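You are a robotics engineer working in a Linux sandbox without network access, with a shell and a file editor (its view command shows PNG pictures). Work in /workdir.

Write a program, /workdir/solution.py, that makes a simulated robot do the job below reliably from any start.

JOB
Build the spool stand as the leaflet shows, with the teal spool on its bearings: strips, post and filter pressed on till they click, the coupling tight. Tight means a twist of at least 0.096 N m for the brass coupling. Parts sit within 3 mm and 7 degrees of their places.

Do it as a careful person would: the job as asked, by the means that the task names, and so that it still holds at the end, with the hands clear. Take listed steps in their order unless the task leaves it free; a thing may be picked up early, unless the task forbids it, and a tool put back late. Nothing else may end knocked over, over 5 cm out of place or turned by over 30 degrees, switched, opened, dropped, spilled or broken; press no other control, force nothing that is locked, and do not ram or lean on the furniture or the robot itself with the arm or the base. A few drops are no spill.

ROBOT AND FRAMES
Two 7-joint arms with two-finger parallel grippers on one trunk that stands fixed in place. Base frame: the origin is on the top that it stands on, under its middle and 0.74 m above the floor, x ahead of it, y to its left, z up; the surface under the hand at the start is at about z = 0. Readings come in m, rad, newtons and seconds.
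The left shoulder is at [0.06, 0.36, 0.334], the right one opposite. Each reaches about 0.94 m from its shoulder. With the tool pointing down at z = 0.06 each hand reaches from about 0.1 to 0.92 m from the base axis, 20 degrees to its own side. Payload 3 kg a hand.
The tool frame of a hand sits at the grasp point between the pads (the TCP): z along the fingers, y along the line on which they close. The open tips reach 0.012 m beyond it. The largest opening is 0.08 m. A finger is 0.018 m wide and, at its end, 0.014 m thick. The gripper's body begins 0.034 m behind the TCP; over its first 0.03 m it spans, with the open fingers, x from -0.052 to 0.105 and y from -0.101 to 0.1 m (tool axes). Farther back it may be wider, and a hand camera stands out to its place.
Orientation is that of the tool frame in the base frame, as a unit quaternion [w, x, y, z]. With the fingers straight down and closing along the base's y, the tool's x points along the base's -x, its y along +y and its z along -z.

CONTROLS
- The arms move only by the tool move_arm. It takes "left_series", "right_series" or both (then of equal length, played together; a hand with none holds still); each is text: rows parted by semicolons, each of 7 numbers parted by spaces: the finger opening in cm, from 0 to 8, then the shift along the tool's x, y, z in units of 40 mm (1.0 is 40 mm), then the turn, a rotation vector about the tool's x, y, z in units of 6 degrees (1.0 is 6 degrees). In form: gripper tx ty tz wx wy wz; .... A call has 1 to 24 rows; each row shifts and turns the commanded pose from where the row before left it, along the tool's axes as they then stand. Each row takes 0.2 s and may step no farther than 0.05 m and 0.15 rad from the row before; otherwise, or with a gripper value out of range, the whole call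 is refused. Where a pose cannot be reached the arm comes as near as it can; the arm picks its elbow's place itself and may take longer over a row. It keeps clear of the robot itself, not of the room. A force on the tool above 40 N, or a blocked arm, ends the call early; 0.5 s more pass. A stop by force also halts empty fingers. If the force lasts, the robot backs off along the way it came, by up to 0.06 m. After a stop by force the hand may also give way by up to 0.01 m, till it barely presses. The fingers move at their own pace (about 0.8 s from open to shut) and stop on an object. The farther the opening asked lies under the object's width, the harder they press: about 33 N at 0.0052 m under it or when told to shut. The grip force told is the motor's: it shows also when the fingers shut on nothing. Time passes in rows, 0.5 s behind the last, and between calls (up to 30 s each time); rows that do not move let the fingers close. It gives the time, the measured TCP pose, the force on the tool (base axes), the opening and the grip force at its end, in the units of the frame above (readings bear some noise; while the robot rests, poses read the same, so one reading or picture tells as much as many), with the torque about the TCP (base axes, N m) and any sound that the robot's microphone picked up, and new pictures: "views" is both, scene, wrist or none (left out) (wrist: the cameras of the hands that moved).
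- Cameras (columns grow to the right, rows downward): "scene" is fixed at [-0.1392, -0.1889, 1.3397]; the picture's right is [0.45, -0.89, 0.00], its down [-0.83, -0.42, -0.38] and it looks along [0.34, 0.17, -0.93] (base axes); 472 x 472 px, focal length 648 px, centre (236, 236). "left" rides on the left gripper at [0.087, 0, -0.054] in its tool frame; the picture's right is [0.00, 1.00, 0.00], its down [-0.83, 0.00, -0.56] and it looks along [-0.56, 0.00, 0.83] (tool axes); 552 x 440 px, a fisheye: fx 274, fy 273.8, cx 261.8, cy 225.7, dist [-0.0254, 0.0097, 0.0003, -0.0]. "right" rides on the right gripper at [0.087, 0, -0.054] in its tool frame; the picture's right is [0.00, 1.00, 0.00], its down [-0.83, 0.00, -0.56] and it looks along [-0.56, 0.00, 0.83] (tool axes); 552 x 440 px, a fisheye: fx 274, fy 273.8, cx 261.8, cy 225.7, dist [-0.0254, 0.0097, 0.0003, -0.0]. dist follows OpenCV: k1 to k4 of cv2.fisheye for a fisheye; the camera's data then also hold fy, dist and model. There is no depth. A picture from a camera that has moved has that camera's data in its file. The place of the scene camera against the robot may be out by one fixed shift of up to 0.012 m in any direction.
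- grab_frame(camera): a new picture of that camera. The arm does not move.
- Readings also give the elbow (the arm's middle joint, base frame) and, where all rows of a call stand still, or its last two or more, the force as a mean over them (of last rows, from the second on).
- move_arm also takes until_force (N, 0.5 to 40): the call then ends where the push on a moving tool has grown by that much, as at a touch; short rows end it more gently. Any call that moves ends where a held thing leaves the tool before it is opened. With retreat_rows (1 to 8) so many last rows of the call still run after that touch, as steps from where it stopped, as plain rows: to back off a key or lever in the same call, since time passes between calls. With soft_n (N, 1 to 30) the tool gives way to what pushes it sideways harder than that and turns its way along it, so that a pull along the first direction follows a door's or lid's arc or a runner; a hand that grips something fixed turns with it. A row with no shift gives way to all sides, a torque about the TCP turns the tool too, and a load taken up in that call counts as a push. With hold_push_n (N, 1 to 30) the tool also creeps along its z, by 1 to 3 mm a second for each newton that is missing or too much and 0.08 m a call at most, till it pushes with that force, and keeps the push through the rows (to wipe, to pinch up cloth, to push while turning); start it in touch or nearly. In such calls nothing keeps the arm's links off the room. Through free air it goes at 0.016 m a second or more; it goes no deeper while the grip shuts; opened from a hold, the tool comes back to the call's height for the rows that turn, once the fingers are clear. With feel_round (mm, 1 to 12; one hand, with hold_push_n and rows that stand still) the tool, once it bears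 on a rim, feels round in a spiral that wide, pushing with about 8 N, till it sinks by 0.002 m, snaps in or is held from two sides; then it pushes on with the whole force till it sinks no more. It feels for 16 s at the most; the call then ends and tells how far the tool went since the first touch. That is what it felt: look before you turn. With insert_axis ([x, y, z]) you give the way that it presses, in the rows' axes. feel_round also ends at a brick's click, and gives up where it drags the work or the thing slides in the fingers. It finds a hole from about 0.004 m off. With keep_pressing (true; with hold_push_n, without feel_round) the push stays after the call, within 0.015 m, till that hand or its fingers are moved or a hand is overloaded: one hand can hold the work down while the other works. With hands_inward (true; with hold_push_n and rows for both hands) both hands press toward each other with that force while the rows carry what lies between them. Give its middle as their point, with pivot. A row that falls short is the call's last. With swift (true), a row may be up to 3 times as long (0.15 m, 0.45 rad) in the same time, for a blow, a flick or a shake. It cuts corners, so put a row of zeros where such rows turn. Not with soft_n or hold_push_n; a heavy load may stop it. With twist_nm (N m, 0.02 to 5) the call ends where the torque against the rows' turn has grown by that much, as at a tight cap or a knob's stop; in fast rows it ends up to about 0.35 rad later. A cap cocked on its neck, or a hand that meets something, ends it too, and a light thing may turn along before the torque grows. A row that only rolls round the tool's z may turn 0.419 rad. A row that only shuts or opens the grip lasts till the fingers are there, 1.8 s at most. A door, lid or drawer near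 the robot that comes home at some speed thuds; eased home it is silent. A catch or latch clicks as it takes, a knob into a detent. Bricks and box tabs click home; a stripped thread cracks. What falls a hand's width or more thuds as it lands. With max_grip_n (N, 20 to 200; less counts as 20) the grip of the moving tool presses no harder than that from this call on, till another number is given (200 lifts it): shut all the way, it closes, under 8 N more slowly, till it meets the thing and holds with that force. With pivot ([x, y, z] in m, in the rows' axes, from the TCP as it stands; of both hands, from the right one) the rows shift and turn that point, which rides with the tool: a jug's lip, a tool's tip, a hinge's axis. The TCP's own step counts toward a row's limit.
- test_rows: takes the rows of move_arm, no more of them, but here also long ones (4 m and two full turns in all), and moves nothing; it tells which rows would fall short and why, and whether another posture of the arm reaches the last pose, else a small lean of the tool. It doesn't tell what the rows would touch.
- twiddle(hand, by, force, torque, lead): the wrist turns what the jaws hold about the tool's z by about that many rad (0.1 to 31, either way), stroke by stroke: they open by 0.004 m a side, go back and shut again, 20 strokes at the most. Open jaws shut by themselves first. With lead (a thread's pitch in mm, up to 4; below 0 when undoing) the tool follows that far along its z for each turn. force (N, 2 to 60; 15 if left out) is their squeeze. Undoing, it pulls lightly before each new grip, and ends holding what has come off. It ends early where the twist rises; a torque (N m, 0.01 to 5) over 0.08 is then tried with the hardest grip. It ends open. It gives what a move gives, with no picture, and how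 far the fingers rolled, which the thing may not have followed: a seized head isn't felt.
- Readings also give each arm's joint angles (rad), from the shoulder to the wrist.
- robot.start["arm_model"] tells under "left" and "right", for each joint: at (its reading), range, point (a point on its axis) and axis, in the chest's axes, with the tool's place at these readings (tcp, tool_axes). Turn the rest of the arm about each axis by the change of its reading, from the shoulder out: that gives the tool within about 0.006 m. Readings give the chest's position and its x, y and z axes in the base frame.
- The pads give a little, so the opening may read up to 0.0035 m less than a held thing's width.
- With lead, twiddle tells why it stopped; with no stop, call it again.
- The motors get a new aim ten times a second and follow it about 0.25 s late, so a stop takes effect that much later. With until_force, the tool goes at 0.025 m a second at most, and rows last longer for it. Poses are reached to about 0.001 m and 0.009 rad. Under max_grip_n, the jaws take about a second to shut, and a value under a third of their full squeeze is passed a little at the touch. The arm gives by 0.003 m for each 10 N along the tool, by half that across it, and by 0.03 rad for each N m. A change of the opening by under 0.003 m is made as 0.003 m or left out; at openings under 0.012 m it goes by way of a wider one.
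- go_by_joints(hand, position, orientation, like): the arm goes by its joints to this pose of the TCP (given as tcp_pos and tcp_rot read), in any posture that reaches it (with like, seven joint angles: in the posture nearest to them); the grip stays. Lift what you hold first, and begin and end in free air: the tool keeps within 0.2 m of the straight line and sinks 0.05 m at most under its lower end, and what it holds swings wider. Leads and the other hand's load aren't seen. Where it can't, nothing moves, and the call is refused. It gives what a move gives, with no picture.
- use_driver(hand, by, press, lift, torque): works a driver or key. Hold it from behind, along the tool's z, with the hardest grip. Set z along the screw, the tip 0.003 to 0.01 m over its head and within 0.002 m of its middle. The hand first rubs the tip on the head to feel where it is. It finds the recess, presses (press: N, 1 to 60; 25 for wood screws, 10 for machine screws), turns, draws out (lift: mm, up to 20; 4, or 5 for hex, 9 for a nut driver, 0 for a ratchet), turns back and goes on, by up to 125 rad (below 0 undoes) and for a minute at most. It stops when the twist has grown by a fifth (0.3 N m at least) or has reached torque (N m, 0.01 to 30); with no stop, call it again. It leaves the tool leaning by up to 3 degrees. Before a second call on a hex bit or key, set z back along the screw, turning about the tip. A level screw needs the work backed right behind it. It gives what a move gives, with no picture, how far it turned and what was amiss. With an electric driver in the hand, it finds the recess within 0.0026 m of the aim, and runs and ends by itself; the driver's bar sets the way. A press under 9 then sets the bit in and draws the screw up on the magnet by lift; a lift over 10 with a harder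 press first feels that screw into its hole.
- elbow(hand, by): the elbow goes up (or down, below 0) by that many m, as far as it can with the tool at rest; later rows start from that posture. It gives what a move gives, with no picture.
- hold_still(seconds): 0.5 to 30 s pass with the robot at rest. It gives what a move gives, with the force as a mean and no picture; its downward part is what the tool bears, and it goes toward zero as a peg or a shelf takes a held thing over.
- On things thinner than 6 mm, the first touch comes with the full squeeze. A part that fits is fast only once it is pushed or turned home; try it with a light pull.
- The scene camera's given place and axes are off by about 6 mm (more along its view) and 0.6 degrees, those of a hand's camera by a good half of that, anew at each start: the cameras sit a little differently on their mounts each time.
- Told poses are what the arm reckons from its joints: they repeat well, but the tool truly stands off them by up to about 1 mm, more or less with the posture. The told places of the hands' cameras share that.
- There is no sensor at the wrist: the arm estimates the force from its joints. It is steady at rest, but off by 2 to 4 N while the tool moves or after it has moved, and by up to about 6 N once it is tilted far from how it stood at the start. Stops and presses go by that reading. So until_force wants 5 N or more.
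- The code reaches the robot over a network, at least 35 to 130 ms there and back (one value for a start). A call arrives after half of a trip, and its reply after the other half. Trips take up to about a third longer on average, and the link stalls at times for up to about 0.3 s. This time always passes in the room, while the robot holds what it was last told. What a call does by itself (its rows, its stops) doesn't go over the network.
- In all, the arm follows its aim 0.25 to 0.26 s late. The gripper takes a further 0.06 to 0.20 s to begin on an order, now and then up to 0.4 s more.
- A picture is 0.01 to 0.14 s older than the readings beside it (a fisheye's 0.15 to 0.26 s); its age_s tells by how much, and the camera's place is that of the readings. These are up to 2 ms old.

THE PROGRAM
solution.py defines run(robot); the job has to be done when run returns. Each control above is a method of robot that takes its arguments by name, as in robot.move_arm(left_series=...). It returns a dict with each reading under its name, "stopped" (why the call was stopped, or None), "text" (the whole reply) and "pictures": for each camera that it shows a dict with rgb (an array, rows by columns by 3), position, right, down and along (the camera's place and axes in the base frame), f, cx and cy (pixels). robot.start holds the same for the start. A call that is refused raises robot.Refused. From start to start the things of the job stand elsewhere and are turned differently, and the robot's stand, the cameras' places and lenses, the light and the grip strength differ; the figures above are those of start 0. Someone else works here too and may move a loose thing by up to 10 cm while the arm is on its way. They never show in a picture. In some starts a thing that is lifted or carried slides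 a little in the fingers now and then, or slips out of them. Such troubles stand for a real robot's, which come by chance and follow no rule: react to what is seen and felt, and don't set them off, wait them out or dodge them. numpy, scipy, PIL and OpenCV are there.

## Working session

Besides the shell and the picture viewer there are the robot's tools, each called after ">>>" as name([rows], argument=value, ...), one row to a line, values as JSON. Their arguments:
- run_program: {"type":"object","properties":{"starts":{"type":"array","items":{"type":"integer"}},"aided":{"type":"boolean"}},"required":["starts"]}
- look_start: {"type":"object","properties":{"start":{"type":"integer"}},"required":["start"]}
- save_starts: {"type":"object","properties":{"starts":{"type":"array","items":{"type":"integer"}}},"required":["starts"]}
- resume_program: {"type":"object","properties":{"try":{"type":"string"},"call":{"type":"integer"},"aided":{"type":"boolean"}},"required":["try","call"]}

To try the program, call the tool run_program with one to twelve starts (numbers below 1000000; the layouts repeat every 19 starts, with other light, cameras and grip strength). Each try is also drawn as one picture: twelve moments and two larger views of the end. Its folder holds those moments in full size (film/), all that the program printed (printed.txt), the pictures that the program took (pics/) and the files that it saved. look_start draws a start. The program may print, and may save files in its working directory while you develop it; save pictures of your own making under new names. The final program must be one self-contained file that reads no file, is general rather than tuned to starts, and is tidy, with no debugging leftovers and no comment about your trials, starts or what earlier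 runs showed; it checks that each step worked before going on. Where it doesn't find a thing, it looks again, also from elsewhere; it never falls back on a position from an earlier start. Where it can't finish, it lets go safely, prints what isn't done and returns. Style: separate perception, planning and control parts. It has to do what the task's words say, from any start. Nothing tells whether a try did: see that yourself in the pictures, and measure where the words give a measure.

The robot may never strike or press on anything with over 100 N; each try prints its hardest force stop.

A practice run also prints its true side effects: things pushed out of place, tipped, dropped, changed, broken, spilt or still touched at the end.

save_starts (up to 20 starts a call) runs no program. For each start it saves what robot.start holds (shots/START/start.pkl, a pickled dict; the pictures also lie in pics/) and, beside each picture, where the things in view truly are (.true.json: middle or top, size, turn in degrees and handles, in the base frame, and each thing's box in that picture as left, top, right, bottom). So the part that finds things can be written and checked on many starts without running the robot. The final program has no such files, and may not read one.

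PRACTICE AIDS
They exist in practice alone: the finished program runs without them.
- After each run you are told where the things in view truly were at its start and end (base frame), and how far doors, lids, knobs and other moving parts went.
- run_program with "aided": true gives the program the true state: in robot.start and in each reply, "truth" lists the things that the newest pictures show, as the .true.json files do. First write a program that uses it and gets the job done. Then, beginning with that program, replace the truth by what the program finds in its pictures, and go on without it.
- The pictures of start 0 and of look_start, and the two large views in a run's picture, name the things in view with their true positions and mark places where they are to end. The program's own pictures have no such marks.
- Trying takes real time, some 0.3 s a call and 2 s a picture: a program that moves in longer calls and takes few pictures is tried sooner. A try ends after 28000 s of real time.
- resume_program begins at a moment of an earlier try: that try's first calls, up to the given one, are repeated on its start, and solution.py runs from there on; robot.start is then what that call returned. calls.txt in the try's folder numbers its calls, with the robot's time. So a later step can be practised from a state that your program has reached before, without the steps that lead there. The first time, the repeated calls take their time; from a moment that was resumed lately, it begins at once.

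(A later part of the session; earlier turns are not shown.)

```bash
cd /workdir; cat dev/src/68_survey.py; cat dev/src/70_skills.py
```

```text
# ======================================================================================
# Control: looking round
# ======================================================================================

def survey(crew):
    """Pictures of the whole table from above, two with each hand; after a trouble, from other places."""
    def overhead(side, y):
        x, z, tilt = (0.4, 0.32, 30 * DEG) + crew.rng.uniform(-1, 1, 3) * (0.04, 0.025, 6 * DEG) * min(crew.troubles, 1)
        crew.arms[side].reach(shift(x, y, z) @ DOWN @ turn(y=tilt), step=0.04)
        return crew.look(side)[0]

    left, right = max(0.33, crew.arms["left"].pose[1, 3]), crew.arms["right"].pose[1, 3]
    views = [overhead("right", right - 0.03), overhead("left", max(left - 0.22, right + 0.27)), overhead("left", left)]
    return views + [overhead("right", min(right + 0.18, left - 0.3))]


def look_from_round(crew, side, target, distances, rounds):
    """Views of the target by one hand, one for each round's slants, from directions that differ."""
    views = []
    for slants in rounds:
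        def penalty(tool):
            return 8 * tool[2, 3] + sum(3 * max(0, 1.6 - apart(tool, view.tools[side].pose)[1]) for view in views)

        if crew.go_and_look(side, target, distances, slants, penalty):
            views += crew.look(side)
    return views


def calibrate(crew, views):
    """Finds how each camera sits on its hand, by looking at the base from several sides; gives all views."""
    cell = crew.cell
    for side in SIDES:
        views = views + look_from_round(crew, side, cell.base.middle(), (0.15, 0.2, 0.27), ((5, 20), (35, 45), (25, 40)))
    fit(views, [cell.base], cell.parts, (20, 14, 8, 4))
    if agreement(fit(views, cell.lying("base", "frame", "strip"), cell.parts), cell.base) < 0.7:
        raise Trouble("the pictures of the base do not agree")
    for lens in crew.lenses.values():
        lens.prior, lens.spread = lens.pose, lens.spread * 1e-4
    return views


def take_stock(crew):
    """Finds the room's walls and the parts of the kit."""
    first = crew.look(*SIDES)
    views = survey(crew)
    furnish(crew.cell, views, first)
    for name in ("frame", "strip"):
        find_loose(crew.cell, KINDS[name], views)
    views = calibrate(crew, views)
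    for name in ("post", "bearing", "filter", "coupling"):
        find_loose(crew.cell, KINDS[name], views)
    if crew.cell.missing():
        review(crew)


def start_over(crew):
    for side in SIDES:
        crew.go(crew.route().to(side, crew.homes[side]))
    crew.forget()


def look_at(crew, place):
    """Views of a place on the table from several sides, by an empty hand if one gets there."""
    cell = crew.cell
    distances = (0.33, 0.38) if KINDS["spool"] in cell.missing() else (0.18, 0.23, 0.28, 0.34)
    rounds = [(5, 20, 35)] + ([(45, 35)] * 3 if KINDS["bearing"] in cell.missing() else [(25, 40)] * 2)     # a bearing may be on its rim
    for side in sorted(SIDES, key=lambda side: (bool(cell.held_by(side)), -place[1] * crew.kinematics[side].shoulder[1])):
        views = look_from_round(crew, side, place, distances, rounds)
        if views:
            break
    return views


def review(crew):
    """Looks again at the base and wherever something went amiss, and goes on over the table while a part is missing."""
    cell, seen = crew.cell, []
    cell.hints.insert(0, cell.base.middle())
    rows = np.arange(cell.left_edge - 0.14, cell.open_air[0, 1] - 0.25, -0.22)
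    grid = sorted((np.array([x, y, 0]) for x in (0.4, 0.17, 0.62) for y in rows), key=lambda spot: -np.linalg.norm(spot - cell.hints[-1]))
    while cell.hints or grid and cell.missing():
        place = (cell.hints or grid).pop()
        if all(np.linalg.norm((place - other)[:2]) > 0.07 for other in seen):
            seen.append(place)
            revise(cell, look_at(crew, place), place)


# ======================================================================================
# Control: picking up, handing over and moving things on the table
# ======================================================================================

def grip(arm, part, grasp):
    """Shuts the fingers on the part and checks its width."""
    arm.set_grip(0)
    if not grasp.width - 5 * MM < arm.opening < max(grasp.width + 2 * MM, grasp.opening - 6 * MM):
        raise Trouble(f"the {arm.side} hand shut to {arm.opening / MM:.1f} mm on the {part.name}")


def come_down(crew, part, pick):
    """Brings the open fingers round the part, led by the hand's camera; gives the arm."""
    arm, grasp = crew.arms[pick.side], pick.grasp
    part.hand_to(None, part.pose() @ pick.symmetry, *part.spread)
    crew.cell.hints = [part.middle()]
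    arm.set_grip(grasp.opening)
    crew.travel(pick.side, pick.line)
    for height in (PICK_HEIGHT, 0.025):
        arm.way_out = [shift(z=PICK_HEIGHT) @ part.pose() @ grasp.pose]
        arm.reach(shift(z=height) @ part.pose() @ grasp.pose)
        views = crew.sight([pick.side], [part], pick.side)
        if part.name in ("strip", "post", "coupling", "filter") and height == PICK_HEIGHT and turn_round(views, part, crew.cell.parts):
            raise Trouble(f"the {part.name} lies the other way round")
        goal = part.pose() @ grasp.pose
        if pick.line.clearance.of_hand(np.array([shift(z=0.025) @ goal, goal])).min() < -2.5 * MM:
            raise Trouble(f"the {part.name} has come too near to something else")
    arm.reach(shift(z=0.025) @ goal, goal, step=0.005, until_force=10)
    return arm


def pick_up(crew, part, pick):
    arm = come_down(crew, part, pick)
    grip(arm, part, pick.grasp)
    part.grasp, part.origin, part.spread = pick.grasp.settled, (pick, part.pose()), LYING
    part.hand_to(pick.side, inverse(part.grasp.pose), *GRIPPED)
    arm.leave()
    crew.sight([pick.side], [part], pick.side)


def lay(crew, part, poses):
    """Lays a part that is held as it was picked up on the table, at the first of the poses that the hand gets to."""
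    arm = crew.arms[part.carrier]
    for pose in poses:
        line = plan_put_down(crew.cell, crew.kinematics, arm.side, part, part.grasp, pose)
        if line:
            break
    else:
        raise Trouble(f"there is no room to put the {part.name} down")
    goal = pose @ part.grasp.pose
    crew.travel(arm.side, line)
    arm.way_out = [shift(z=PICK_HEIGHT) @ goal]
    arm.reach(shift(z=0.02) @ goal)
    arm.line(goal, step=0.004, until_force=6)
    arm.set_grip(part.grasp.opening)
    part.hand_to(None, pose, *LYING)
    crew.cell.hints = [part.middle()]
    arm.leave()
    crew.sight([arm.side], [part], arm.side)


def slide(crew, part, pick, goal):
    """Moves a part over the table: gripped, or else under the pressure of the finger tips."""
    arm, grasp = come_down(crew, part, pick), pick.grasp
    if grasp.width:
        grip(arm, part, grasp)
    pressure = shift(z=0 if grasp.width else -2.5 * MM)
    goal = shift(z=part.pose()[2, 3] - goal[2, 3]) @ goal @ pick.symmetry
    arm.line(pressure @ arm.aim, pressure @ goal @ grasp.pose, step=0.006)
    part.hand_to(None, inverse(pressure) @ arm.aim @ inverse(grasp.pose), *LYING)
    arm.set_grip(grasp.opening)
    arm.way_out = [shift(z=PICK_HEIGHT) @ arm.aim]
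    arm.leave()
    crew.sight([pick.side], [part], pick.side)


def nudge(crew, part):
    """Draws a part that cannot be gripped to a freer place, and looks how it has come to lie there."""
    plan = plan_nudge(crew.cell, crew.kinematics, part)
    if not plan:
        raise Trouble(f"no hand can get at the {part.name}")
    side, line, touch, way = plan
    arm = crew.arms[side]
    arm.set_grip(NUDGE_OPENING)
    crew.travel(side, line)
    arm.way_out = [arm.aim]
    arm.reach(way_onto(touch)[1])
    arm.line(shift(z=-0.01) @ touch, step=0.003, until_force=6)
    arm.advance(way, step=0.004, hold_push_n=7, insert_axis=(-touch[2, :3]).tolist())
    arm.way_out = way_onto(arm.aim)[1::-1]
    arm.leave()
    crew.cell.lose(part, part.middle() + way)
    review(crew)


def move_aside(crew, part, shifting):
    """Brings a part elsewhere as planned; without a plan, nudges it."""
    if not shifting:
        return nudge(crew, part)
    _, pick, pose = shifting
    if pick.grasp in HANDLING[part.name].slides:
        return slide(crew, part, pick, pose)
    pick_up(crew, part, pick)
    lay(crew, part, [pose @ pick.symmetry])


def hand_over(crew, part, grasp):
    """Passes a part to the other hand, which takes it with that grasp."""
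    giver, taker = crew.arms[part.carrier], crew.arms[OTHER[part.carrier]]
    taker.set_grip(grasp.opening)
    crew.go(first_of(plan_handover(crew.cell, crew.route(), part, grasp) for _ in range(3)))
    taker.way_out = [taker.aim]
    for distance in (HANDOVER_RUN, 0.028):
        taker.reach(part.pose(crew.tools()) @ grasp.pose @ shift(z=-distance))
        views = crew.sight(SIDES, [part.doubt(*GRIPPED)], taker.side)
        if not room_between(part.grasp, grasp, inverse(part.place.pose), slack=1.5 * MM):
            raise Trouble(f"the {part.name} has slid too far for the other hand")
    goal = part.pose(views[0].tools) @ grasp.pose
    taker.reach(goal @ shift(z=-0.028), goal, step=0.005, until_force=10)
    grip(taker, part, grasp)
    opening, part.grasp = part.grasp.opening + 4 * MM, grasp
    part.hand_to(taker.side, inverse(grasp.pose), *GRIPPED)
    giver.way_out, taker.way_out = [giver.aim @ shift(z=-HANDOVER_RUN)], []
    giver.set_grip(opening)
    giver.leave()
    crew.sight(SIDES, [part], taker.side)


def put_back(crew, part):
    """Lays a part where it was taken from, or else on a free place near by."""
    cell, (pick, origin) = crew.cell, part.origin
    if part.carrier != pick.side:
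        hand_over(crew, part, pick.grasp.settled)
    vacant = all(part.shape.boxes.moved(origin).gaps(other.boxes()).min() > 2 * MM for other in cell.standing())
    elsewhere = free_places(cell, part, pose_of(origin[:3, :3]), middle=origin[:2, 3])
    lay(crew, part, itertools.chain([origin] * vacant, itertools.islice(elsewhere, 200)))


def empty_hands(crew):
    if crew.cell.carried():
        put_back(crew, crew.cell.carried())


def place_base(crew):
    """If both arms cannot work well at the base where it lies, slides it to where they can."""
    cell = crew.cell
    plan = plan_drag(cell, crew.kinematics)
    if plan and cell.carried():
        empty_hands(crew)
        plan = plan_drag(cell, crew.kinematics)
    if plan:
        pick, goal, in_the_way = plan
        for part in in_the_way:
            shifting = plan_shifting(cell, crew.kinematics, part, lambda pose: 0, swept(BASE, cell.base.pose(), goal))
            if not shifting:
                raise Trouble(f"the {part.name} is in the base's way")
            move_aside(crew, part, shifting)
        slide(crew, cell.base, pick, goal)
        if apart(cell.base.pose(), goal)[0] > 12 * MM:
            raise Trouble("the base has not come to its place")
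    cell.workplace = cell.base.pose()


def free_small_parts(crew):
    """Moves those of the last parts that the hands could no longer get at once the stand has grown beside them."""
    cell, kinematics = crew.cell, crew.kinematics
    for model, seat in stages(cell, cell.base.pose()):
        for _ in range(3 * (seat.name in ("post", "coupling", "filter"))):
            def cost_at(pose):
                return 0 if any(all_picks(model, kinematics, part, pose)) else np.inf

            part = next(iter(cell.lying(seat.name)), None)
            if not part or not cost_at(part.pose()):
                break
            empty_hands(crew)
            move_aside(crew, part, plan_shifting(cell, kinematics, part, cost_at))


def make_room(crew, seat):
    """No hand gets to the seat: moves aside what lies in the way, or else has the base placed anew."""
    for part, shifting in plan_clearings(crew.cell, crew.kinematics, seat):
        if shifting or part.middle()[2] > BASE_TOP * MM or crew.troubles:
            return move_aside(crew, part, shifting)
    crew.cell.workplace = None
    raise Trouble(f"there is no way to the {seat.name}'s place")


def take(crew, seat):
    """Picks up a part for the seat; if none lies well for that, brings one to a better place."""
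    cell, kinematics, parts = crew.cell, crew.kinematics, crew.cell.lying(seat.name)
    if not parts:
        raise Trouble(f"no {seat.name} is to be found")
    fittings = all_fittings(cell, kinematics, seat)
    if not fittings:
        return make_room(crew, seat)
    plans = [(cost, pick, part) for part in parts for cost, pick, _ in plan_transfers(cell, kinematics, part, fittings)]
    cost, pick, part = min(plans, key=lambda plan: plan[0], default=(np.inf, None, None))
    for other in parts if cost > AWKWARD else ():
        def cost_at(pose):
            return min([plan[0] for plan in plan_transfers(cell, kinematics, other, fittings, pose)], default=np.inf)

        shifting = plan_shifting(cell, kinematics, other, cost_at)
        if shifting and shifting[0] + 1 < cost:
            return move_aside(crew, other, shifting)
    if pick and not (part.spread is LEANING and crew.troubles % 3 == 2):
        return pick_up(crew, part, pick)
    part = part or parts[crew.troubles % len(parts)]
    if part in cell.stands:
        raise Trouble(f"no hand can get at the {seat.name}")
    nudge(crew, part)


def fetch(crew, seat):
    """Gets a part for the seat into a hand that can fit it; gives the part and the fitting."""
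    cell, handling = crew.cell, HANDLING[seat.name]
    for _ in range(10):
        part = cell.carried()
        if not part:
            take(crew, seat)
            if cell.next_step() != seat.step or seat.step in cell.fitted or seat.carrier not in cell.parts:
                raise Trouble("the stand has changed")
            continue
        tool = inverse(part.place.pose)
        if part.grasp in handling.holds and np.all(np.less(apart(tool, part.grasp.pose), (5 * MM, 15 * DEG))):
            for fitting in plan_fittings(cell, crew.kinematics, seat, part.carrier, [part.grasp], part):
                return part, fitting
        rooms = {hold: room_between(part.grasp, hold, tool) for hold in handling.holds if part.grasp in handling.picks}
        fittings = plan_fittings(cell, crew.kinematics, seat, OTHER[part.carrier], [hold for hold in rooms if rooms[hold]])
        if fittings:
            hand_over(crew, part, min(fittings, key=lambda way: way.cost + tightness(rooms[way.hold])).hold)
        else:
            put_back(crew, part)
    raise Trouble(f"no hand gets a good hold on the {seat.name}")
```

```bash
cd /workdir; cat dev/src/50_plans.py
```

```text
# ======================================================================================
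# Planning: picking up, handing over and fitting
# ======================================================================================

PICK_HEIGHT = 0.065
HANDOVER_RUN = 0.055
PINCH_RUN = 0.045
PINCH_OPENING = 0.041


class Pick:
    """A way to come down on a part: the grasp is meant for the part turned by the symmetry."""

    def __init__(self, side, grasp, symmetry, line):
        self.side, self.grasp, self.symmetry, self.line, self.cost = side, grasp, symmetry, line, line.cost + grasp.risk


class Fitting:
    """A way to bring a part to its seat, turned by the spin; where the other hand helps, with its line and its (frame, pinch)."""

    def __init__(self, cost, side, hold, spin, line, helping=None, pinch=None):
        self.cost, self.side, self.hold, self.spin, self.line = cost, side, hold, spin, line
        self.helping, self.pinch = helping, pinch


def cheapest(plans):
    return min((plan for plan in plans if plan), key=lambda plan: plan.cost, default=None)


def plan_pick(cell, kinematics, side, part, grasp, pose=None):
    """The easiest way to come down on the part, where it is or at that pose, with this grasp; or None."""
    clearance = Clearance(kinematics[side], grasp.opening, cell.obstacles([part]))
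    plans = []
    for symmetry in HANDLING[part.name].symmetries:
        tool = (part.pose() if pose is None else pose) @ symmetry @ grasp.pose
        line = (tool @ turn(y=-grasp.tilt * DEG))[2, 2] < -0.88 and plan_line(clearance, [shift(z=PICK_HEIGHT) @ tool, tool])
        plans.append(line and Pick(side, grasp, symmetry, line))
    return cheapest(plans)


def all_picks(cell, kinematics, part, pose=None):
    handling = HANDLING[part.name]
    grasps = handling.holds + handling.picks + handling.spares
    return filter(None, (plan_pick(cell, kinematics, side, part, grasp, pose) for grasp in grasps for side in SIDES))


def helping_lines(cell, kinematics, side, places):
    """The lines on which this hand can come to pinch frames at these ends, each with its frame and its grasp."""
    lines = {}
    for frame, end in places:
        for pinch in pinches(end):
            tool = frame.pose() @ pinch.pose
            clearance = Clearance(kinematics[side], pinch.opening, cell.obstacles(cell.rails()))
            for line in plan_lines(clearance, [tool @ shift(z=-PINCH_RUN), tool], tries=4, variety=0.4):
                lines[line] = frame, pinch
    return lines


def fitting_ways(seat, hold, in_part):
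    """The tool poses with which a part can be fitted, for each symmetry that leaves the hand above it."""
    if seat.name == "strip":
        held = [seat.at(offset) @ pitched(hold) @ in_part for offset in seat.way]
        yield pitched(hold), held + [seat.carrier.pose() @ over_strip(hold, height, 16) for height in (27, -3)]
        return
    for symmetry in HANDLING[seat.name].symmetries:
        tools = [seat.at(offset) @ symmetry @ in_part for offset in seat.way]
        if (seat.at() @ symmetry @ hold.pose)[2, 2] < -0.75:
            yield symmetry, tools + [tools[-1] @ turn(z=STROKE)] * (seat.name == "coupling")


def plan_fittings(cell, kinematics, seat, side, holds, part=None):
    """For each of the holds, the easiest way for this hand to fit a part. If the part is given, it is already in the hand."""
    fittings, helpers = [], {}
    for hold in holds:
        ways = fitting_ways(seat, hold, inverse(part.place.pose) if part else hold.pose)
        if seat.name == "strip":
            clearance = Clearance(kinematics[side], PINCH_OPENING, cell.obstacles(cell.rails()))
            places = ((seat.carrier, -strip_end(hold)),)
        else:
            clearance = Clearance(kinematics[side], hold.opening, cell.obstacles([cell.fitted.get(seat.step)]))
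            places = tuple((cell.fitted["frame", s], -s) for s in (1, -1) if seat.name == "coupling")
        if not places:
            lines = [(symmetry, plan_line(clearance, tools), 2 * (1 + tools[0][2, 2])) for symmetry, tools in ways]
            fittings.append(cheapest(line and Fitting(line.cost + slant, side, hold, symmetry, line) for symmetry, line, slant in lines))
            continue
        lines = {line: symmetry for symmetry, tools in ways for line in plan_lines(clearance, tools, tries=4, variety=0.4)}
        if lines and places not in helpers:
            helpers[places] = helping_lines(cell, kinematics, OTHER[side], places)
        both = lines and plan_together(list(lines), list(helpers[places]))
        if both:
            cost, line, helping = both
            fittings.append(Fitting(cost, side, hold, lines[line], line, helping, helpers[places][helping]))
    return sorted((fitting for fitting in fittings if fitting), key=lambda fitting: fitting.cost)


def all_fittings(cell, kinematics, seat):
    return [fitting for side in SIDES for fitting in plan_fittings(cell, kinematics, seat, side, HANDLING[seat.name].holds)]


def tightness(room):
    return 40 * max(0.025 - room, 0)


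def plan_transfers(cell, kinematics, part, fittings, pose=None):
    """The ways to pick the part up for one of the fittings, as (cost, pick, fitting), the best first."""
    picks, plans = {}, []
    for fitting in fittings:
        ways = [(fitting.side, fitting.hold, 0.025)]
        ways += [(OTHER[fitting.side], grasp, room_between(grasp, fitting.hold)) for grasp in HANDLING[part.name].picks]
        for side, grasp, room in ways:
            if room and (side, grasp) not in picks:
                picks[side, grasp] = plan_pick(cell, kinematics, side, part, grasp, pose)
            if room and picks[side, grasp]:
                plans.append((picks[side, grasp].cost + fitting.cost + tightness(room), picks[side, grasp], fitting))
    return sorted(plans, key=lambda plan: plan[0])


def plan_handover(cell, route, part, hold, wanted=12):
    """The route on to where the other hand is about to take a held part with that hold: low, and over bare table if possible."""
    giver, taker, clearances, rng = part.carrier, OTHER[part.carrier], route.clearances, route.rng
    air, things, found = clearances[giver].air, cell.obstacles(table=Boxes()), []
    middle = np.clip((0.35, 0.02, 0.2), air[0] + 0.08, air[1] - 0.08)
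    for attempt in range(6000):
        place = middle + rng.normal(size=3) * (0.06, 0.09, 0.03) * (1 + attempt / 2000)
        pose = pose_of(Rotation.random(rng=rng).as_matrix(), place) @ shift(*-part.shape.middle)
        tools = {giver: pose @ inverse(part.place.pose), taker: pose @ hold.pose}
        if max(tool[2, 2] for tool in tools.values()) > attempt / 12000 - 0.3 or tools["left"][1, 2] > tools["right"][1, 2]:
            continue
        if (place != np.clip(place, *air)).any() or not all(len(clearances[s].kinematics.postures(tools[s], 0.3)) for s in SIDES):
            continue
        away = {side: tool @ shift(z=-HANDOVER_RUN) for side, tool in tools.items()}
        giving = plan_line(clearances[giver], [away[giver], tools[giver]], tries=2)
        taking = giving and plan_line(clearances[taker].beside(clearances[giver], giving.last, True), [away[taker], tools[taker]], tries=2)
        if taking:
            cluttered = max(0.08 - things.distances(place[None] * (1, 1, 0)).min(), 0)
            cost = giving.cost + taking.cost + 5 * place[2] + 10 * cluttered + 2 * apart(route.tool(giver), tools[giver])[0]
            found.append((cost, (giver, giving.last, (0, 0, 0)), (taker, taking.first, -0.08 * tools[taker][:3, 2])))
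        if len(found) >= wanted:
            break
    return first_of(route.gathered(*goals) for _, *goals in sorted(found, key=lambda plan: plan[0])[:4])


def viewpoints(target, distances, slants):
    """Tool poses whose camera has the target well in sight, from these distances and angles off the vertical."""
    for yaw, distance, slant, low in itertools.product(np.arange(18) * 20 * DEG, distances, slants, (-15, 0, 15)):
        tilt = 34 + low - slant
        tool = turn(z=yaw) @ DOWN @ turn(y=tilt * DEG)
        if -28 <= tilt <= 40:
            yield shift(*target - apply(tool @ LENS @ turn(x=-low * DEG), (0, 0, distance))) @ tool


def plan_looks(clearance, tools, penalty, near):
    """Postures for those of the tool poses that can be reached, the easiest and least penalised first."""
    tools = np.array(list(tools))
    options = []
    for tool in tools[clearance.of_hand(tools) > 10 * MM]:
        postures = clearance.kinematics.postures(tool, 0.15)[:40:4]
        if len(postures):
            costs = penalty(tool) + clearance.kinematics.strain(postures) + 0.3 * np.linalg.norm(postures - near, axis=1)
            options.append((costs.min(), postures[np.argsort(costs)]))
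    for _, postures in sorted(options, key=lambda option: option[0]):
        yield from postures[(clearance.of(postures) > (0.01, 0.025)).all(1)][:1]


def plan_watch(cell, route, fitting, seat):
    """The route on to where one hand is about to fit a part while the other sees the seat from another side."""
    def penalty(view):
        eye = (view @ LENS)[:3, 3]
        return 3 * abs(unit(eye - target) @ own) + 12 * np.linalg.norm(eye - target) + 5 * blinds.hide(eye, points).mean()

    line, shape, other = fitting.line, KINDS[seat.name].shape, OTHER[fitting.side]
    target, points = apply(seat.at(), shape.middle), apply(seat.at(), shape.points[::max(1, len(shape.points) // 12)])
    tool = line.clearance.kinematics.tool(line.last)
    own = unit((tool @ LENS)[:3, 3] - target)
    blinds = sum((part.boxes() for part in cell.standing()), (PALM + WRIST).moved(tool))
    clearance = route.clearance(other, [line.first, *line.postures[::-3]])
    postures = plan_looks(clearance, viewpoints(target, (0.15, 0.19, 0.23, 0.28, 0.34, 0.4), (45, 55, 65)), penalty, route.joints[other])
    return first_of(route.gathered((fitting.side, line.first), (other, posture)) for posture in itertools.islice(postures, 0, 6, 3))


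def plan_help(route, fitting):
    """The route on to where the helping hand is about to pinch its frame."""
    side, first = OTHER[fitting.side], fitting.helping.first
    return route.to(side, first, -0.04 * route.clearances[side].kinematics.tool(first)[:3, 2], make_way=False)


def plan_standby(route, fitting):
    """The route on to where one hand is about to fit a part and the other stands by, with a free way on to help."""
    line, other = fitting.line, OTHER[fitting.side]
    for above in (0.06, 0.06, 0.02, 0, 0):
        clearance = route.clearance(other, plan_run(route.clearances[fitting.side], line.first, (0, 0, above)) + list(line.postures[::3]))
        posture = plan_escape(clearance, fitting.helping.first, route.rng, 0.035)[-1]
        gathered = clearance.of(posture).min() > 0 and route.gathered((fitting.side, line.first), (other, posture, (0, 0, 0)))
        if gathered and plan_help(gathered.through(fitting.side, line.postures[:len(line.postures) // 2]), fitting):
            return gathered
    return None


# ======================================================================================
# Planning: moving things on the table
# ======================================================================================

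WORKPLACE = np.array([0.32, 0.08])      # where both arms work best
AT_EASE = 2.5                           # the cost up to which a fitting is easy
NUDGE_OPENING = 0.005
AWKWARD = 6.0                           # the cost from which a part is better laid elsewhere first


def free_places(cell, part, attitude, keep_off=Boxes(), middle=WORKPLACE):
    """Poses in which the part would lie in this attitude on a free piece of table, those near the middle first."""
    things, rest = cell.obstacles([part], Boxes()) + keep_off, part.kind.resting(attitude)
    spots = np.array(list(itertools.product(np.arange(0.2, 0.52, 0.03), np.arange(-0.18, cell.left_edge - 0.1, 0.03))))
    for spot in spots[np.argsort(np.linalg.norm(spots - middle, axis=1))]:
        for spin in spins(8):
            pose = shift(*spot) @ spin @ rest
            if part.shape.boxes.moved(pose).gaps(things).min() > 0.025:
                yield pose


def plan_put_down(cell, kinematics, side, part, grasp, pose):
    tool = pose @ grasp.pose
    return plan_line(Clearance(kinematics[side], grasp.opening, cell.obstacles([part])), [shift(z=PICK_HEIGHT) @ tool, tool])


def swept(shape, start, goal):
    return sum((shape.boxes.moved(pose) for pose in between(start, goal, 0.015, 0.12)), Boxes())


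def plan_slide(kinematics, things, part, goal, riders=()):
    """The easiest pick whose line goes on to slide the part, with those that ride on it, over the table to the goal; or None.

    A grasp that grips the part is preferred to one that only presses on it.
    """
    handling, plans = HANDLING[part.name], []
    for grasp, side, symmetry in itertools.product(handling.slides, SIDES, handling.symmetries):
        start, end = part.pose() @ symmetry @ grasp.pose, goal @ symmetry @ grasp.pose
        clearance = Clearance(kinematics[side], grasp.opening, things)
        wanted = grasp.width or not any(plan.grasp.width for plan in plans)
        free = wanted and all(clearance.among(rider.boxes()).of_hand(start[None]) > 0 for rider in riders)
        line = free and plan_line(clearance, [shift(z=PICK_HEIGHT) @ start, start, end])
        plans += [Pick(side, grasp, symmetry, line)] if line else []
    return cheapest(plans)


def plan_shifting(cell, kinematics, part, cost_at, keep_off=Boxes(), wanted=5):
    """A way to bring the part elsewhere, to a pose whose cost_at is low: (cost, pick, pose), or None."""
    handling, start = HANDLING[part.name], part.pose()
    picks = sorted(all_picks(cell, kinematics, part), key=lambda pick: pick.cost)[:8]
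    things, plans = cell.obstacles([part], Boxes()), []

    def lift_to(pose):
        for pick in picks:
            line = plan_put_down(cell, kinematics, pick.side, part, pick.grasp.settled, pose @ pick.symmetry)
            if line:
                return pick.cost + line.cost, pick
        return None

    def slide_to(pose):
        pick = plan_slide(kinematics, things + TABLE, part, pose)
        return pick and (pick.cost + 10 * apart(start, pose)[0], pick)

    for pose in itertools.islice(free_places(cell, part, pose_of(start[:3, :3]), keep_off, WORKPLACE if picks else start[:2, 3]), 400):
        if picks or handling.slides and apart(start, pose)[1] < 1.6 and swept(part.shape, start, pose).gaps(things).min() > 3 * MM:
            cost = cost_at(pose)
            way = np.isfinite(cost) and (lift_to if picks else slide_to)(pose)
            plans += [(cost + way[0], way[1], pose)] if way else []
        if len(plans) >= wanted:
            break
    return min(plans, key=lambda plan: plan[0], default=None)


def ways_out(part, things):
    """Shifts that take a part clear of the things without driving it into them, the best first.

    Drawn along its axis, a part that stands on its edge falls flat, and a round one does not roll.
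    """
    boxes, middle, ways = part.boxes(), part.middle(), []
    flat = part.shape.boxes.moved(shift(*middle[:2]) @ part.kind.resting(pose_of(part.pose()[:3, :3])))
    for spin, length in itertools.product(spins(16), (0.03, 0.05, 0.08)):
        way = length * spin[:3, 0]
        gaps = [boxes.moved(shift(*share * way)).gaps(things).min() for share in np.linspace(0, 1, 7)]
        if min(gaps) > min(gaps[0], 0) - 2 * MM:
            room = min(flat.moved(shift(*way)).gaps(things).min(), 0.035)
            remote, axial = max(np.linalg.norm((middle + way)[:2] - WORKPLACE), 0.15), abs(spin[:3, 0] @ part.pose()[:3, 2])
            ways.append((length - 4 * room + 2 * remote - 0.1 * axial, way))
    return [way for _, way in sorted(ways, key=lambda one: one[0])]


def touches(part):
    """Tool poses with the shut finger tips on top of the part's main piece, each with a cost for how it slants or stands off."""
    for along in (0, 4, -4):
        core = part.shape.core + along * MM * Z
        above = apply(part.pose(), core) + 0.1 * Z
        depth = 0.1 * part.shape.hits(apply(inverse(part.pose()), above), core[None]).min()
        for spin, tilt, inset in itertools.product(spins(24), (0, -20, -30, -38, 25, 50, 60), (0, 3)) if depth < 0.11 else ():
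            tool = shift(*above - depth * Z) @ spin @ DOWN @ turn(y=tilt * DEG) @ shift((9 - inset) * MM * np.sign(tilt), 0, -TIP)
            yield abs(tilt) / 30 + (abs(along) + inset) / 4, tool


def way_onto(touch):
    """The poses by which the finger tips come onto a part: along the fingers, and the last bit straight down."""
    return [shift(z=0.015) @ touch @ shift(z=-0.05), shift(z=0.015) @ touch, touch]


def plan_nudge(cell, kinematics, part):
    """How to draw a part to a freer place with the finger tips on top of it: (side, line, touching pose, shift), or None."""
    things = cell.obstacles([part], Boxes())
    clearances = {side: Clearance(kinematics[side], NUDGE_OPENING, things + TABLE) for side in SIDES}
    reached = ((cost + line.cost, side, tool) for cost, tool in sorted(touches(part), key=lambda touch: touch[0]) for side in SIDES
               for line in itertools.islice(plan_lines(clearances[side], way_onto(tool), tries=2), 1))
    options = sorted(itertools.islice(reached, 60), key=lambda option: option[0])[:12]
    for way in ways_out(part, things + clearances["left"].feet.grown(0.03)):
        for _, side, tool in options:
            slipped_off = np.array([shift(*share * way - (tool[2, 3] - TIP) * Z) @ tool for share in (0.7, 0.85, 1)])
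            free = clearances[side].hand_to_boxes(slipped_off, things).min() > 0
            line = free and plan_line(clearances[side], way_onto(tool) + [shift(*way) @ tool])
            if line:
                return side, line, tool, way
    return None


def plan_clearings(cell, kinematics, seat):
    """The loose parts that keep the hands from the seat, each with a way to shift it if there is one."""
    loose = cell.movables()
    fitting = cheapest(all_fittings(cell.with_parts([part for part in cell.parts if part not in loose]), kinematics, seat))
    for part in loose if fitting else ():
        def cost_at(pose):
            boxes, lines = part.shape.boxes.moved(pose).grown(5 * MM), filter(None, (fitting.line, fitting.helping))
            return np.inf if any(line.clearance.among(boxes).of(line.postures).min() < 0 for line in lines) else 0

        if cost_at(part.pose()):
            yield part, plan_shifting(cell, kinematics, part, cost_at)


def plan_drag(cell, kinematics, wanted=8):
    """If the base is badly placed for the work, where to drag it: (pick, pose, the parts in the way), or None."""
    def unease(pose):
        return sum(max(cost - AT_EASE, 0) + 0.2 * cost for cost in rehearse(cell, kinematics, pose))

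    @functools.cache
    def in_the_way(index):
        """The loose parts that the base meets on its way to that goal; None if it meets anything else."""
        if BASE.boxes.moved(goals[index]).gaps(fixed).min() < 0.015:
            return None
        way = swept(BASE, start, goals[index])
        return [part for part in loose if way.gaps(part.boxes()).min() < 5 * MM] if way.gaps(fixed).min() > 3 * MM else None

    base, start, loose, riders = cell.base, cell.base.pose(), cell.movables(), list(cell.fitted.values())
    fixed = cell.obstacles([base, *loose, *riders], Boxes())
    grid = itertools.product(np.arange(0.26, 0.47, 0.02), np.arange(-0.04, max(start[1, 3] + 0.05, 0.2), 0.02), np.arange(-90, 91, 15))
    goals = [shift(x, y) @ turn(z=yaw * DEG + yaw_of(start)) for x, y, yaw in grid]
    efforts = np.array([np.dot(apart(start, goal), (3, 0.3)) for goal in goals])
    order = np.argsort(efforts + [8 * np.linalg.norm(goal[:2, 3] - WORKPLACE) for goal in goals])
    best, plan, tried = unease(start), None, []
    for allowed in (0, 1, 2, 3):
        for index in order:
            if best < AT_EASE + 1.5 * allowed or len(tried) >= wanted * (allowed + 1):
                break
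            goal, parts = goals[index], in_the_way(index)
            if parts is None or len(parts) != allowed or any(np.dot(apart(goal, other), (1, 0.07)) < 0.03 for other in tried):
                continue
            pick = plan_slide(kinematics, cell.obstacles([base, *parts, *riders]), base, goal, riders)
            if pick:
                tried.append(goal)
                cost = unease(goal) + efforts[index] + 0.2 * pick.cost + 1.5 * allowed + (not pick.grasp.width)
                if cost < best:
                    best, plan = cost, (pick, goal, parts)
    return plan


def stages(cell, base_pose):
    """For each step that is still to do, the stand as it will be by then with the base at that pose, and the step's seat."""
    model = cell.with_parts([Part(KINDS["base"], base_pose)] + cell.lying("spool"))
    for step in STEPS:
        seat = seat_of(model, step)
        if step not in cell.done:
            yield model, seat
        model = model.with_parts(model.parts + [Part(KINDS[seat.name], UPRIGHT)])
        model.seat(model.parts[-1], seat)


def rehearse(cell, kinematics, base_pose):
    """For the steps that are still to do, what the easiest fitting would cost with the base at that pose."""
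    for model, seat in stages(cell, base_pose):
        yield min((fitting.cost for fitting in all_fittings(model, kinematics, seat)), default=50)
```

```bash
cd /workdir; cat dev/src/75_fitting.py dev/src/80_task.py
```

```text
# ======================================================================================
# Control: fitting the parts
# ======================================================================================

THREAD_PITCH = 1.25 * MM
THREAD_LENGTH = 4.6 * MM        # how far above its seat the coupling rests before it is turned
SEATING_TORQUE, TIGHTENING_TORQUE = 0.12, 0.16      # N m; the job asks for 0.096 at least
PIN_AIMS = [(0, 0.2), (0, 0.8), (0.7, 0.3), (-0.7, 0.3), (0, -0.5), (0, 0.2)]       # where a bearing is tried, off its pin's axis
STRIP_AIMS = [0, 0, 1.5, -1.5]  # where a strip is tried, along its frame
PRESSED_WIDTH = 27.8 * MM       # a frame with its strip pressed home is thinner than this


class Job:
    """The fitting of one part by one hand, with the other watching or helping. Offsets from the seat are in mm."""

    def __init__(self, crew, part, seat, fitting):
        self.crew, self.cell, self.part, self.seat, self.fitting = crew, crew.cell, part, seat, fitting
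        self.arm, self.helper = crew.arms[fitting.side], crew.arms[OTHER[fitting.side]]
        self.cameras, self.grasp = [fitting.side], fitting.hold.pose
        self.clicks, self.first_try = crew.link.clicks, self.holds_part

    @property
    def holds_part(self):
        return self.part.carrier in SIDES

    @property
    def clicked(self):
        return self.crew.link.clicks > self.clicks

    def tool(self, x=0.0, y=0.0, z=0.0):
        """The tool's pose with the part at that offset."""
        return self.seat.at(np.array([x, y, z]) * MM) @ self.fitting.spin @ self.grasp

    def left_to_go(self):
        """How far the part still is from its seat, along the way in, in mm."""
        return (self.arm.pose - self.tool())[:3, 3] @ self.seat.carrier.pose()[:3, 2] / MM

    def bring(self):
        """Takes the hand to the start of its way to the seat, and the other hand to where it is to help or to watch."""
        crew, planned = self.crew, self.seat.at()
        if self.fitting.helping:
            self.helper.set_grip(self.fitting.pinch[1].opening)
            route = plan_standby(crew.route(), self.fitting)
        else:
            route = plan_watch(self.cell, crew.route(), self.fitting, self.seat)
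        if route or self.fitting.helping:
            crew.go(route)
            self.cameras = SIDES
        else:
            crew.travel(self.arm.side, self.fitting.line)
        self.sight(touched=True)
        if apart(planned, self.seat.at())[0] > 12 * MM:
            raise Trouble("the base has been moved")

    def sight(self, touched=False, carried=True):
        """Corrects the places of the base, of what is fast on it and, if it has been carried, of the held part; gives the views."""
        base = self.cell.base.doubt(*LYING if touched else RESTING)
        held = [self.part] * (self.holds_part and carried)
        views = self.crew.sight(self.cameras, [base, *self.cell.landmarks(), *held], self.arm.side)
        self.grasp = inverse(self.part.place.pose) if held else self.grasp
        return views

    def bring_helper(self):
        """Takes the other hand on to the start of its way to the frame that it is to pinch."""
        self.crew.go(first_of(plan_help(self.crew.route(), self.fitting) for _ in range(3)))
        self.helper.way_out = [self.helper.aim]

    def pinch(self, frame_pose, views):
        """The other hand takes the frame at that pose gently; the views tell how the hands stand to each other."""
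        _, pinch = self.fitting.pinch
        goal = self.helper.pose @ inverse(views[0].tools[self.helper.side].pose) @ frame_pose @ pinch.pose
        self.helper.way_out = [goal @ shift(z=-PINCH_RUN)]
        self.helper.reach(goal @ shift(z=-0.03))
        self.helper.reach(goal, step=0.004, until_force=8)
        self.helper.set_grip(0, 20)

    def set_on(self, clear, short):
        """Lowers the part from a height at which it is clear; it has to come that near to its seat before it meets anything."""
        if not self.holds_part:
            self.grip_again()
        for attempt in itertools.takewhile(lambda _: self.left_to_go() > short, itertools.count()):
            if attempt == 4:
                raise Trouble(f"the {self.part.name} does not go into its place")
            self.arm.way_out = [self.tool(*self.seat.way[0] / MM)]
            self.arm.reach(self.tool(z=clear + 10), step=0.012)
            self.sight(touched=attempt > 0)
            self.arm.creep(self.tool(z=clear), (0, 0, -0.008))
            self.arm.line(self.tool(z=-4), step=0.002, until_force=6)
        self.settle()

    def settle(self):
        """From now on the part counts as sitting on its seat, and the hand leaves it upwards."""
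        self.cell.seat(self.part, self.seat, UPRIGHT if self.part.name == "strip" else self.fitting.spin)
        self.arm.way_out = [shift(z=0.055) @ self.arm.aim]

    def seek(self, part):
        """Looks how a part sits; gives the agreement (None if it is hidden) and its offset from its seat."""
        return seek_on_seat(self.cell, [view.steadied() for view in self.sight(touched=True)], part)

    def grip_again(self):
        """Takes hold of a part that is on its seat already, or part of the way there."""
        goal = self.tool(z=max(self.seek(self.part)[1][2] / MM, 0))
        self.arm.way_out = [shift(z=0.05) @ goal]
        self.arm.reach(shift(z=0.03) @ goal)
        self.arm.reach(goal, step=0.004, until_force=8)
        grip(self.arm, self.part, self.fitting.hold)
        del self.cell.fitted[self.seat.step]
        self.part.grasp = self.fitting.hold
        self.part.hand_to(self.arm.side, inverse(self.grasp), *GRIPPED)

    def check_click(self):
        """On a second try, the part may have clicked home in the first."""
        if self.first_try and not self.clicked:
            raise Trouble(f"the {self.part.name} has not clicked")

    def release(self):
        self.arm.set_grip(self.fitting.hold.opening)
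        self.arm.leave()

    def verify(self, distance=2.5, angle=5):
        """Looks whether the part sits within so many mm and degrees of its seat. On a second try, it has been felt there."""
        score, off = self.seek(self.part)
        if score is not None and score < 0.3 and self.first_try:
            raise Trouble(f"the {self.part.name} is not to be seen on its seat")
        if score is not None and score > 0.4 and (np.linalg.norm(off[:3]) > distance * MM or np.linalg.norm(off[3:5]) > angle * DEG):
            raise Trouble(f"the {self.part.name} does not sit right")


def fit_loosely(job):
    """A frame goes into its slot, and the spool onto its bearings, by its own weight."""
    job.set_on(15, 3)
    job.release()
    job.verify()


def fit_bearing(job):
    """Slides a bearing along its pin. If it is too low, it jams and pushes the base along; a frame gives way upwards."""
    if job.holds_part:
        find_pin(job)
    else:
        job.grip_again()
    for lift in (0.6, 1.0, 0.3, 1.4):
        job.arm.line(job.tool(0, lift, -1), step=0.002)
        job.sight(touched=True, carried=False)
        if job.left_to_go() < 1.8:
            break
    job.settle()
    job.release()
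    job.verify()


def find_pin(job):
    """Brings a bearing onto the end of its pin. Had it missed, it would have pushed the base along."""
    arm = job.arm
    arm.reach(job.tool(0, 30, 19), step=0.012)
    job.sight()
    for x, y in PIN_AIMS:
        arm.way_out = [job.tool(0, 0, 22), job.tool(0, 50, 22)]
        arm.reach(job.tool(z=21), step=0.008)
        job.sight(touched=(x, y) != PIN_AIMS[0])
        outward, pin = job.seat.carrier.pose()[:3, 2], job.seat.at()[:3, 3]
        arm.creep(job.tool(x, y, 15.8), -0.005 * outward)
        arm.line(job.tool(x, y, 9), step=0.001)
        job.sight(touched=True, carried=False)
        if (pin - job.seat.at()[:3, 3]) @ outward < 2.7 * MM:
            return
    arm.way_out = [job.tool(0, 0, 22), job.tool(0, 50, 22)]
    raise Trouble("the bearing does not go onto its pin")


def fit_strip(job):
    """One hand holds the strip slanted before the pins, the other presses its far end on; then the first presses its own."""
    upright = seat_of(job.cell, ("frame", job.seat.step[1]))
    if job.holds_part:
        press_far_end(job, upright)
    else:
        job.bring_helper()
        job.pinch(upright.at() @ shift(z=0.001), job.sight(touched=True))
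    press_near_end(job, upright)


def press_far_end(job, upright):
    """Holds a strip before the pins while the other hand pinches its far end onto the frame, and lets go of it."""
    arm, helper, frame = job.arm, job.helper, job.seat.carrier
    arm.reach(job.tool(0, 20, 14), step=0.012)
    job.sight()
    arm.way_out = [job.tool(0, 0, 14), job.tool(0, 55, 14)]
    arm.reach(job.tool(z=12), step=0.012)
    job.bring_helper()
    for along in STRIP_AIMS:
        views = job.sight(touched=True)
        pressed = upright.at() @ righted(inverse(upright.pose) @ frame.place.pose)
        held = pressed @ shift(along * MM, 0, (RIB_TOP + 6.5) * MM) @ job.fitting.spin @ job.grasp
        arm.creep(held, -0.004 * pressed[:3, 2])
        job.pinch(pressed @ shift(z=0.004), views)
        job.cell.base.place.pose = swung(upright, strip_end(job.fitting.hold)) @ job.cell.base.pose()
        if helper.opening < PRESSED_WIDTH + 1 * MM:
            break
        helper.set_grip(PINCH_OPENING)
        arm.advance(0.008 * pressed[:3, 2])
        helper.reach(*helper.way_out)
        job.part.doubt(*GRIPPED)
    else:
        raise Trouble("the strip does not go onto its pin")
    job.settle()
    arm.set_grip(0.013)
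    arm.reach(shift(z=0.012) @ arm.aim, step=0.004)


def righted(leaning):
    """Where a frame that leans so against its seat will be once it is pressed upright."""
    tip = apply(leaning, (0, 0, PIN_TOP * MM))
    return shift(tip[0], tip[1] + 0.016 * (rotvec(leaning)[0] - 0.3 * DEG))


def swung(upright, end):
    """How the stand turns about the pin at this end of a frame while the other pin is drawn into the strip."""
    pin = apply(upright.at(), (end * PIN_X * MM, 0, PIN_TOP * MM))
    return shift(*pin) @ turn(z=end * 3.5 * DEG) @ shift(*-pin)


def press_near_end(job, upright):
    """While the other hand pinches one end of a strip, levels its other end with the frame and presses that on."""
    arm, helper = job.arm, job.helper

    def over(height, out):
        return upright.at() @ over_strip(job.fitting.hold, height, out)

    for _ in range(3):
        job.sight()
        arm.reach(over(27, 15))
        arm.line(over(12, 15), step=0.002, until_force=6)
        arm.reach(over(22, 15), step=0.005)
        arm.set_grip(PINCH_OPENING)
        arm.reach(over(22, 17))
        arm.reach(over(-3, 17), step=0.004, until_force=8)
        arm.set_grip(0)
        if arm.opening < PRESSED_WIDTH:
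            break
        arm.set_grip(PINCH_OPENING)
        arm.reach(over(27, 17), step=0.005)
        arm.set_grip(0.013)
    else:
        raise Trouble("the strip does not go onto its second pin")
    helper.set_grip(0)
    if helper.opening > PRESSED_WIDTH:
        raise Trouble("the strip is off its first pin")
    job.check_click()
    for hand in (helper, arm):
        hand.set_grip(0.036)
    arm.way_out = [over(45, 17)]
    for hand in (helper, arm):
        hand.leave()


def fit_by_pressing(job):
    """The post goes into its socket, and the filter onto the coupling, with a click."""
    job.set_on(12, 4.5)
    for force in (30, 38):
        if not job.clicked:
            job.arm.line(job.tool(z=-14), step=0.002, until_force=force)
    job.check_click()
    job.release()
    job.verify(2.5 if job.clicked else 1.2)


def fit_coupling(job):
    """Screws the coupling onto the post's stud, flat by flat, while the other hand keeps the stand from turning."""
    arm, helper, (frame, _) = job.arm, job.helper, job.fitting.pinch
    job.bring_helper()
    job.pinch(frame.pose() @ shift(z=-1.5 * MM), job.sight())
    job.set_on(11, 6.5)
    arm.set_grip(job.fitting.hold.opening)
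    job.grasp = job.fitting.hold.pose
    for stroke in range(36):
        arm.reach(job.tool(z=max(THREAD_LENGTH - stroke * STROKE / (2 * np.pi) * THREAD_PITCH, 0) / MM))
        if arm.twiddle(STROKE, SEATING_TORQUE, THREAD_PITCH):
            break
    else:
        raise Trouble("the coupling does not come tight")
    arm.twiddle(0.3, TIGHTENING_TORQUE, THREAD_PITCH)
    arm.way_out = [shift(z=0.045) @ arm.aim]
    arm.leave()
    helper.set_grip(0.036)
    helper.leave()
    job.verify(1.8)


FITTERS = {"frame": fit_loosely, "bearing": fit_bearing, "strip": fit_strip, "post": fit_by_pressing,
           "coupling": fit_coupling, "filter": fit_by_pressing, "spool": fit_loosely}


# ======================================================================================
# Control: the job as a whole
# ======================================================================================

PATIENCE = 8            # how many troubles one step may have


def do_step(crew, step):
    cell = crew.cell
    seat = seat_of(cell, step)
    if cell.carried() and (cell.carried().name != seat.name or step in cell.fitted):
        put_back(crew, cell.carried())
    if step in cell.fitted:
        part = cell.fitted[step]
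        fitting = min(all_fittings(cell, crew.kinematics, seat), key=lambda way: way.cost - 5 * (way.hold is part.grasp), default=None)
        if not fitting:
            raise Trouble(f"there is no way to the {seat.name}")
        crew.arms[fitting.side].set_grip(fitting.hold.opening)
    else:
        part, fitting = fetch(crew, seat)
    job = Job(crew, part, seat, fitting)
    job.bring()
    FITTERS[seat.name](job)
    cell.done.add(step)


def back_off(crew):
    """Forgets what has slipped out of a hand, opens the hands that carry nothing, and gets both out of close quarters."""
    for arm in crew.arms.values():
        part = crew.cell.held_by(arm.side)
        if part and arm.opening < part.grasp.width / 2:
            crew.cell.lose(part, arm.pose[:3, 3])
        if arm.grip == 0 and not crew.cell.held_by(arm.side):
            arm.set_grip(arm.opening + 8 * MM)
    for arm in crew.arms.values():
        arm.leave()


def recover(crew):
    """Gets clear and looks how things stand. A part with which a step keeps failing is put back, to be taken afresh."""
    back_off(crew)
    review(crew)
    if crew.troubles % 3 == 0:
        empty_hands(crew)


def withdraw(crew):
    """Takes both hands well up and away from the work."""
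    def route_for(sides):
        route = crew.route()
        for side in sides:
            route = route and route.retired(side, lambda posture: crew.kinematics[side].tool(posture)[2, 3] > 0.35)
        return route

    crew.go(first_of(map(route_for, itertools.permutations(SIDES))))


def persist(crew, task, recovery=recover):
    """Does a task; after a trouble, recovers and starts it anew."""
    for troubles in range(PATIENCE):
        crew.note_troubles(troubles)
        try:
            if troubles:
                recovery(crew)
            return task(crew)
        except Trouble as trouble:
            print(f"Trouble: {trouble}.")
    raise Trouble("there have been too many troubles")


def do_next_step(crew):
    cell = crew.cell
    if cell.workplace is None or np.dot(apart(cell.workplace, cell.base.pose()), (1, 0.1)) > 0.025:
        place_base(crew)
        free_small_parts(crew)
    do_step(crew, cell.next_step())


def run(robot):
    crew = Crew(robot)
    try:
        persist(crew, take_stock, start_over)
        while crew.cell.next_step():
            persist(crew, do_next_step)
    except Trouble as trouble:
        print(f"Giving up: {trouble}. Not done:", ", ".join(step[0] for step in STEPS if step not in crew.cell.done))
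    for task in (back_off, empty_hands, withdraw):
        with contextlib.suppress(Trouble):
            persist(crew, task, back_off)
```

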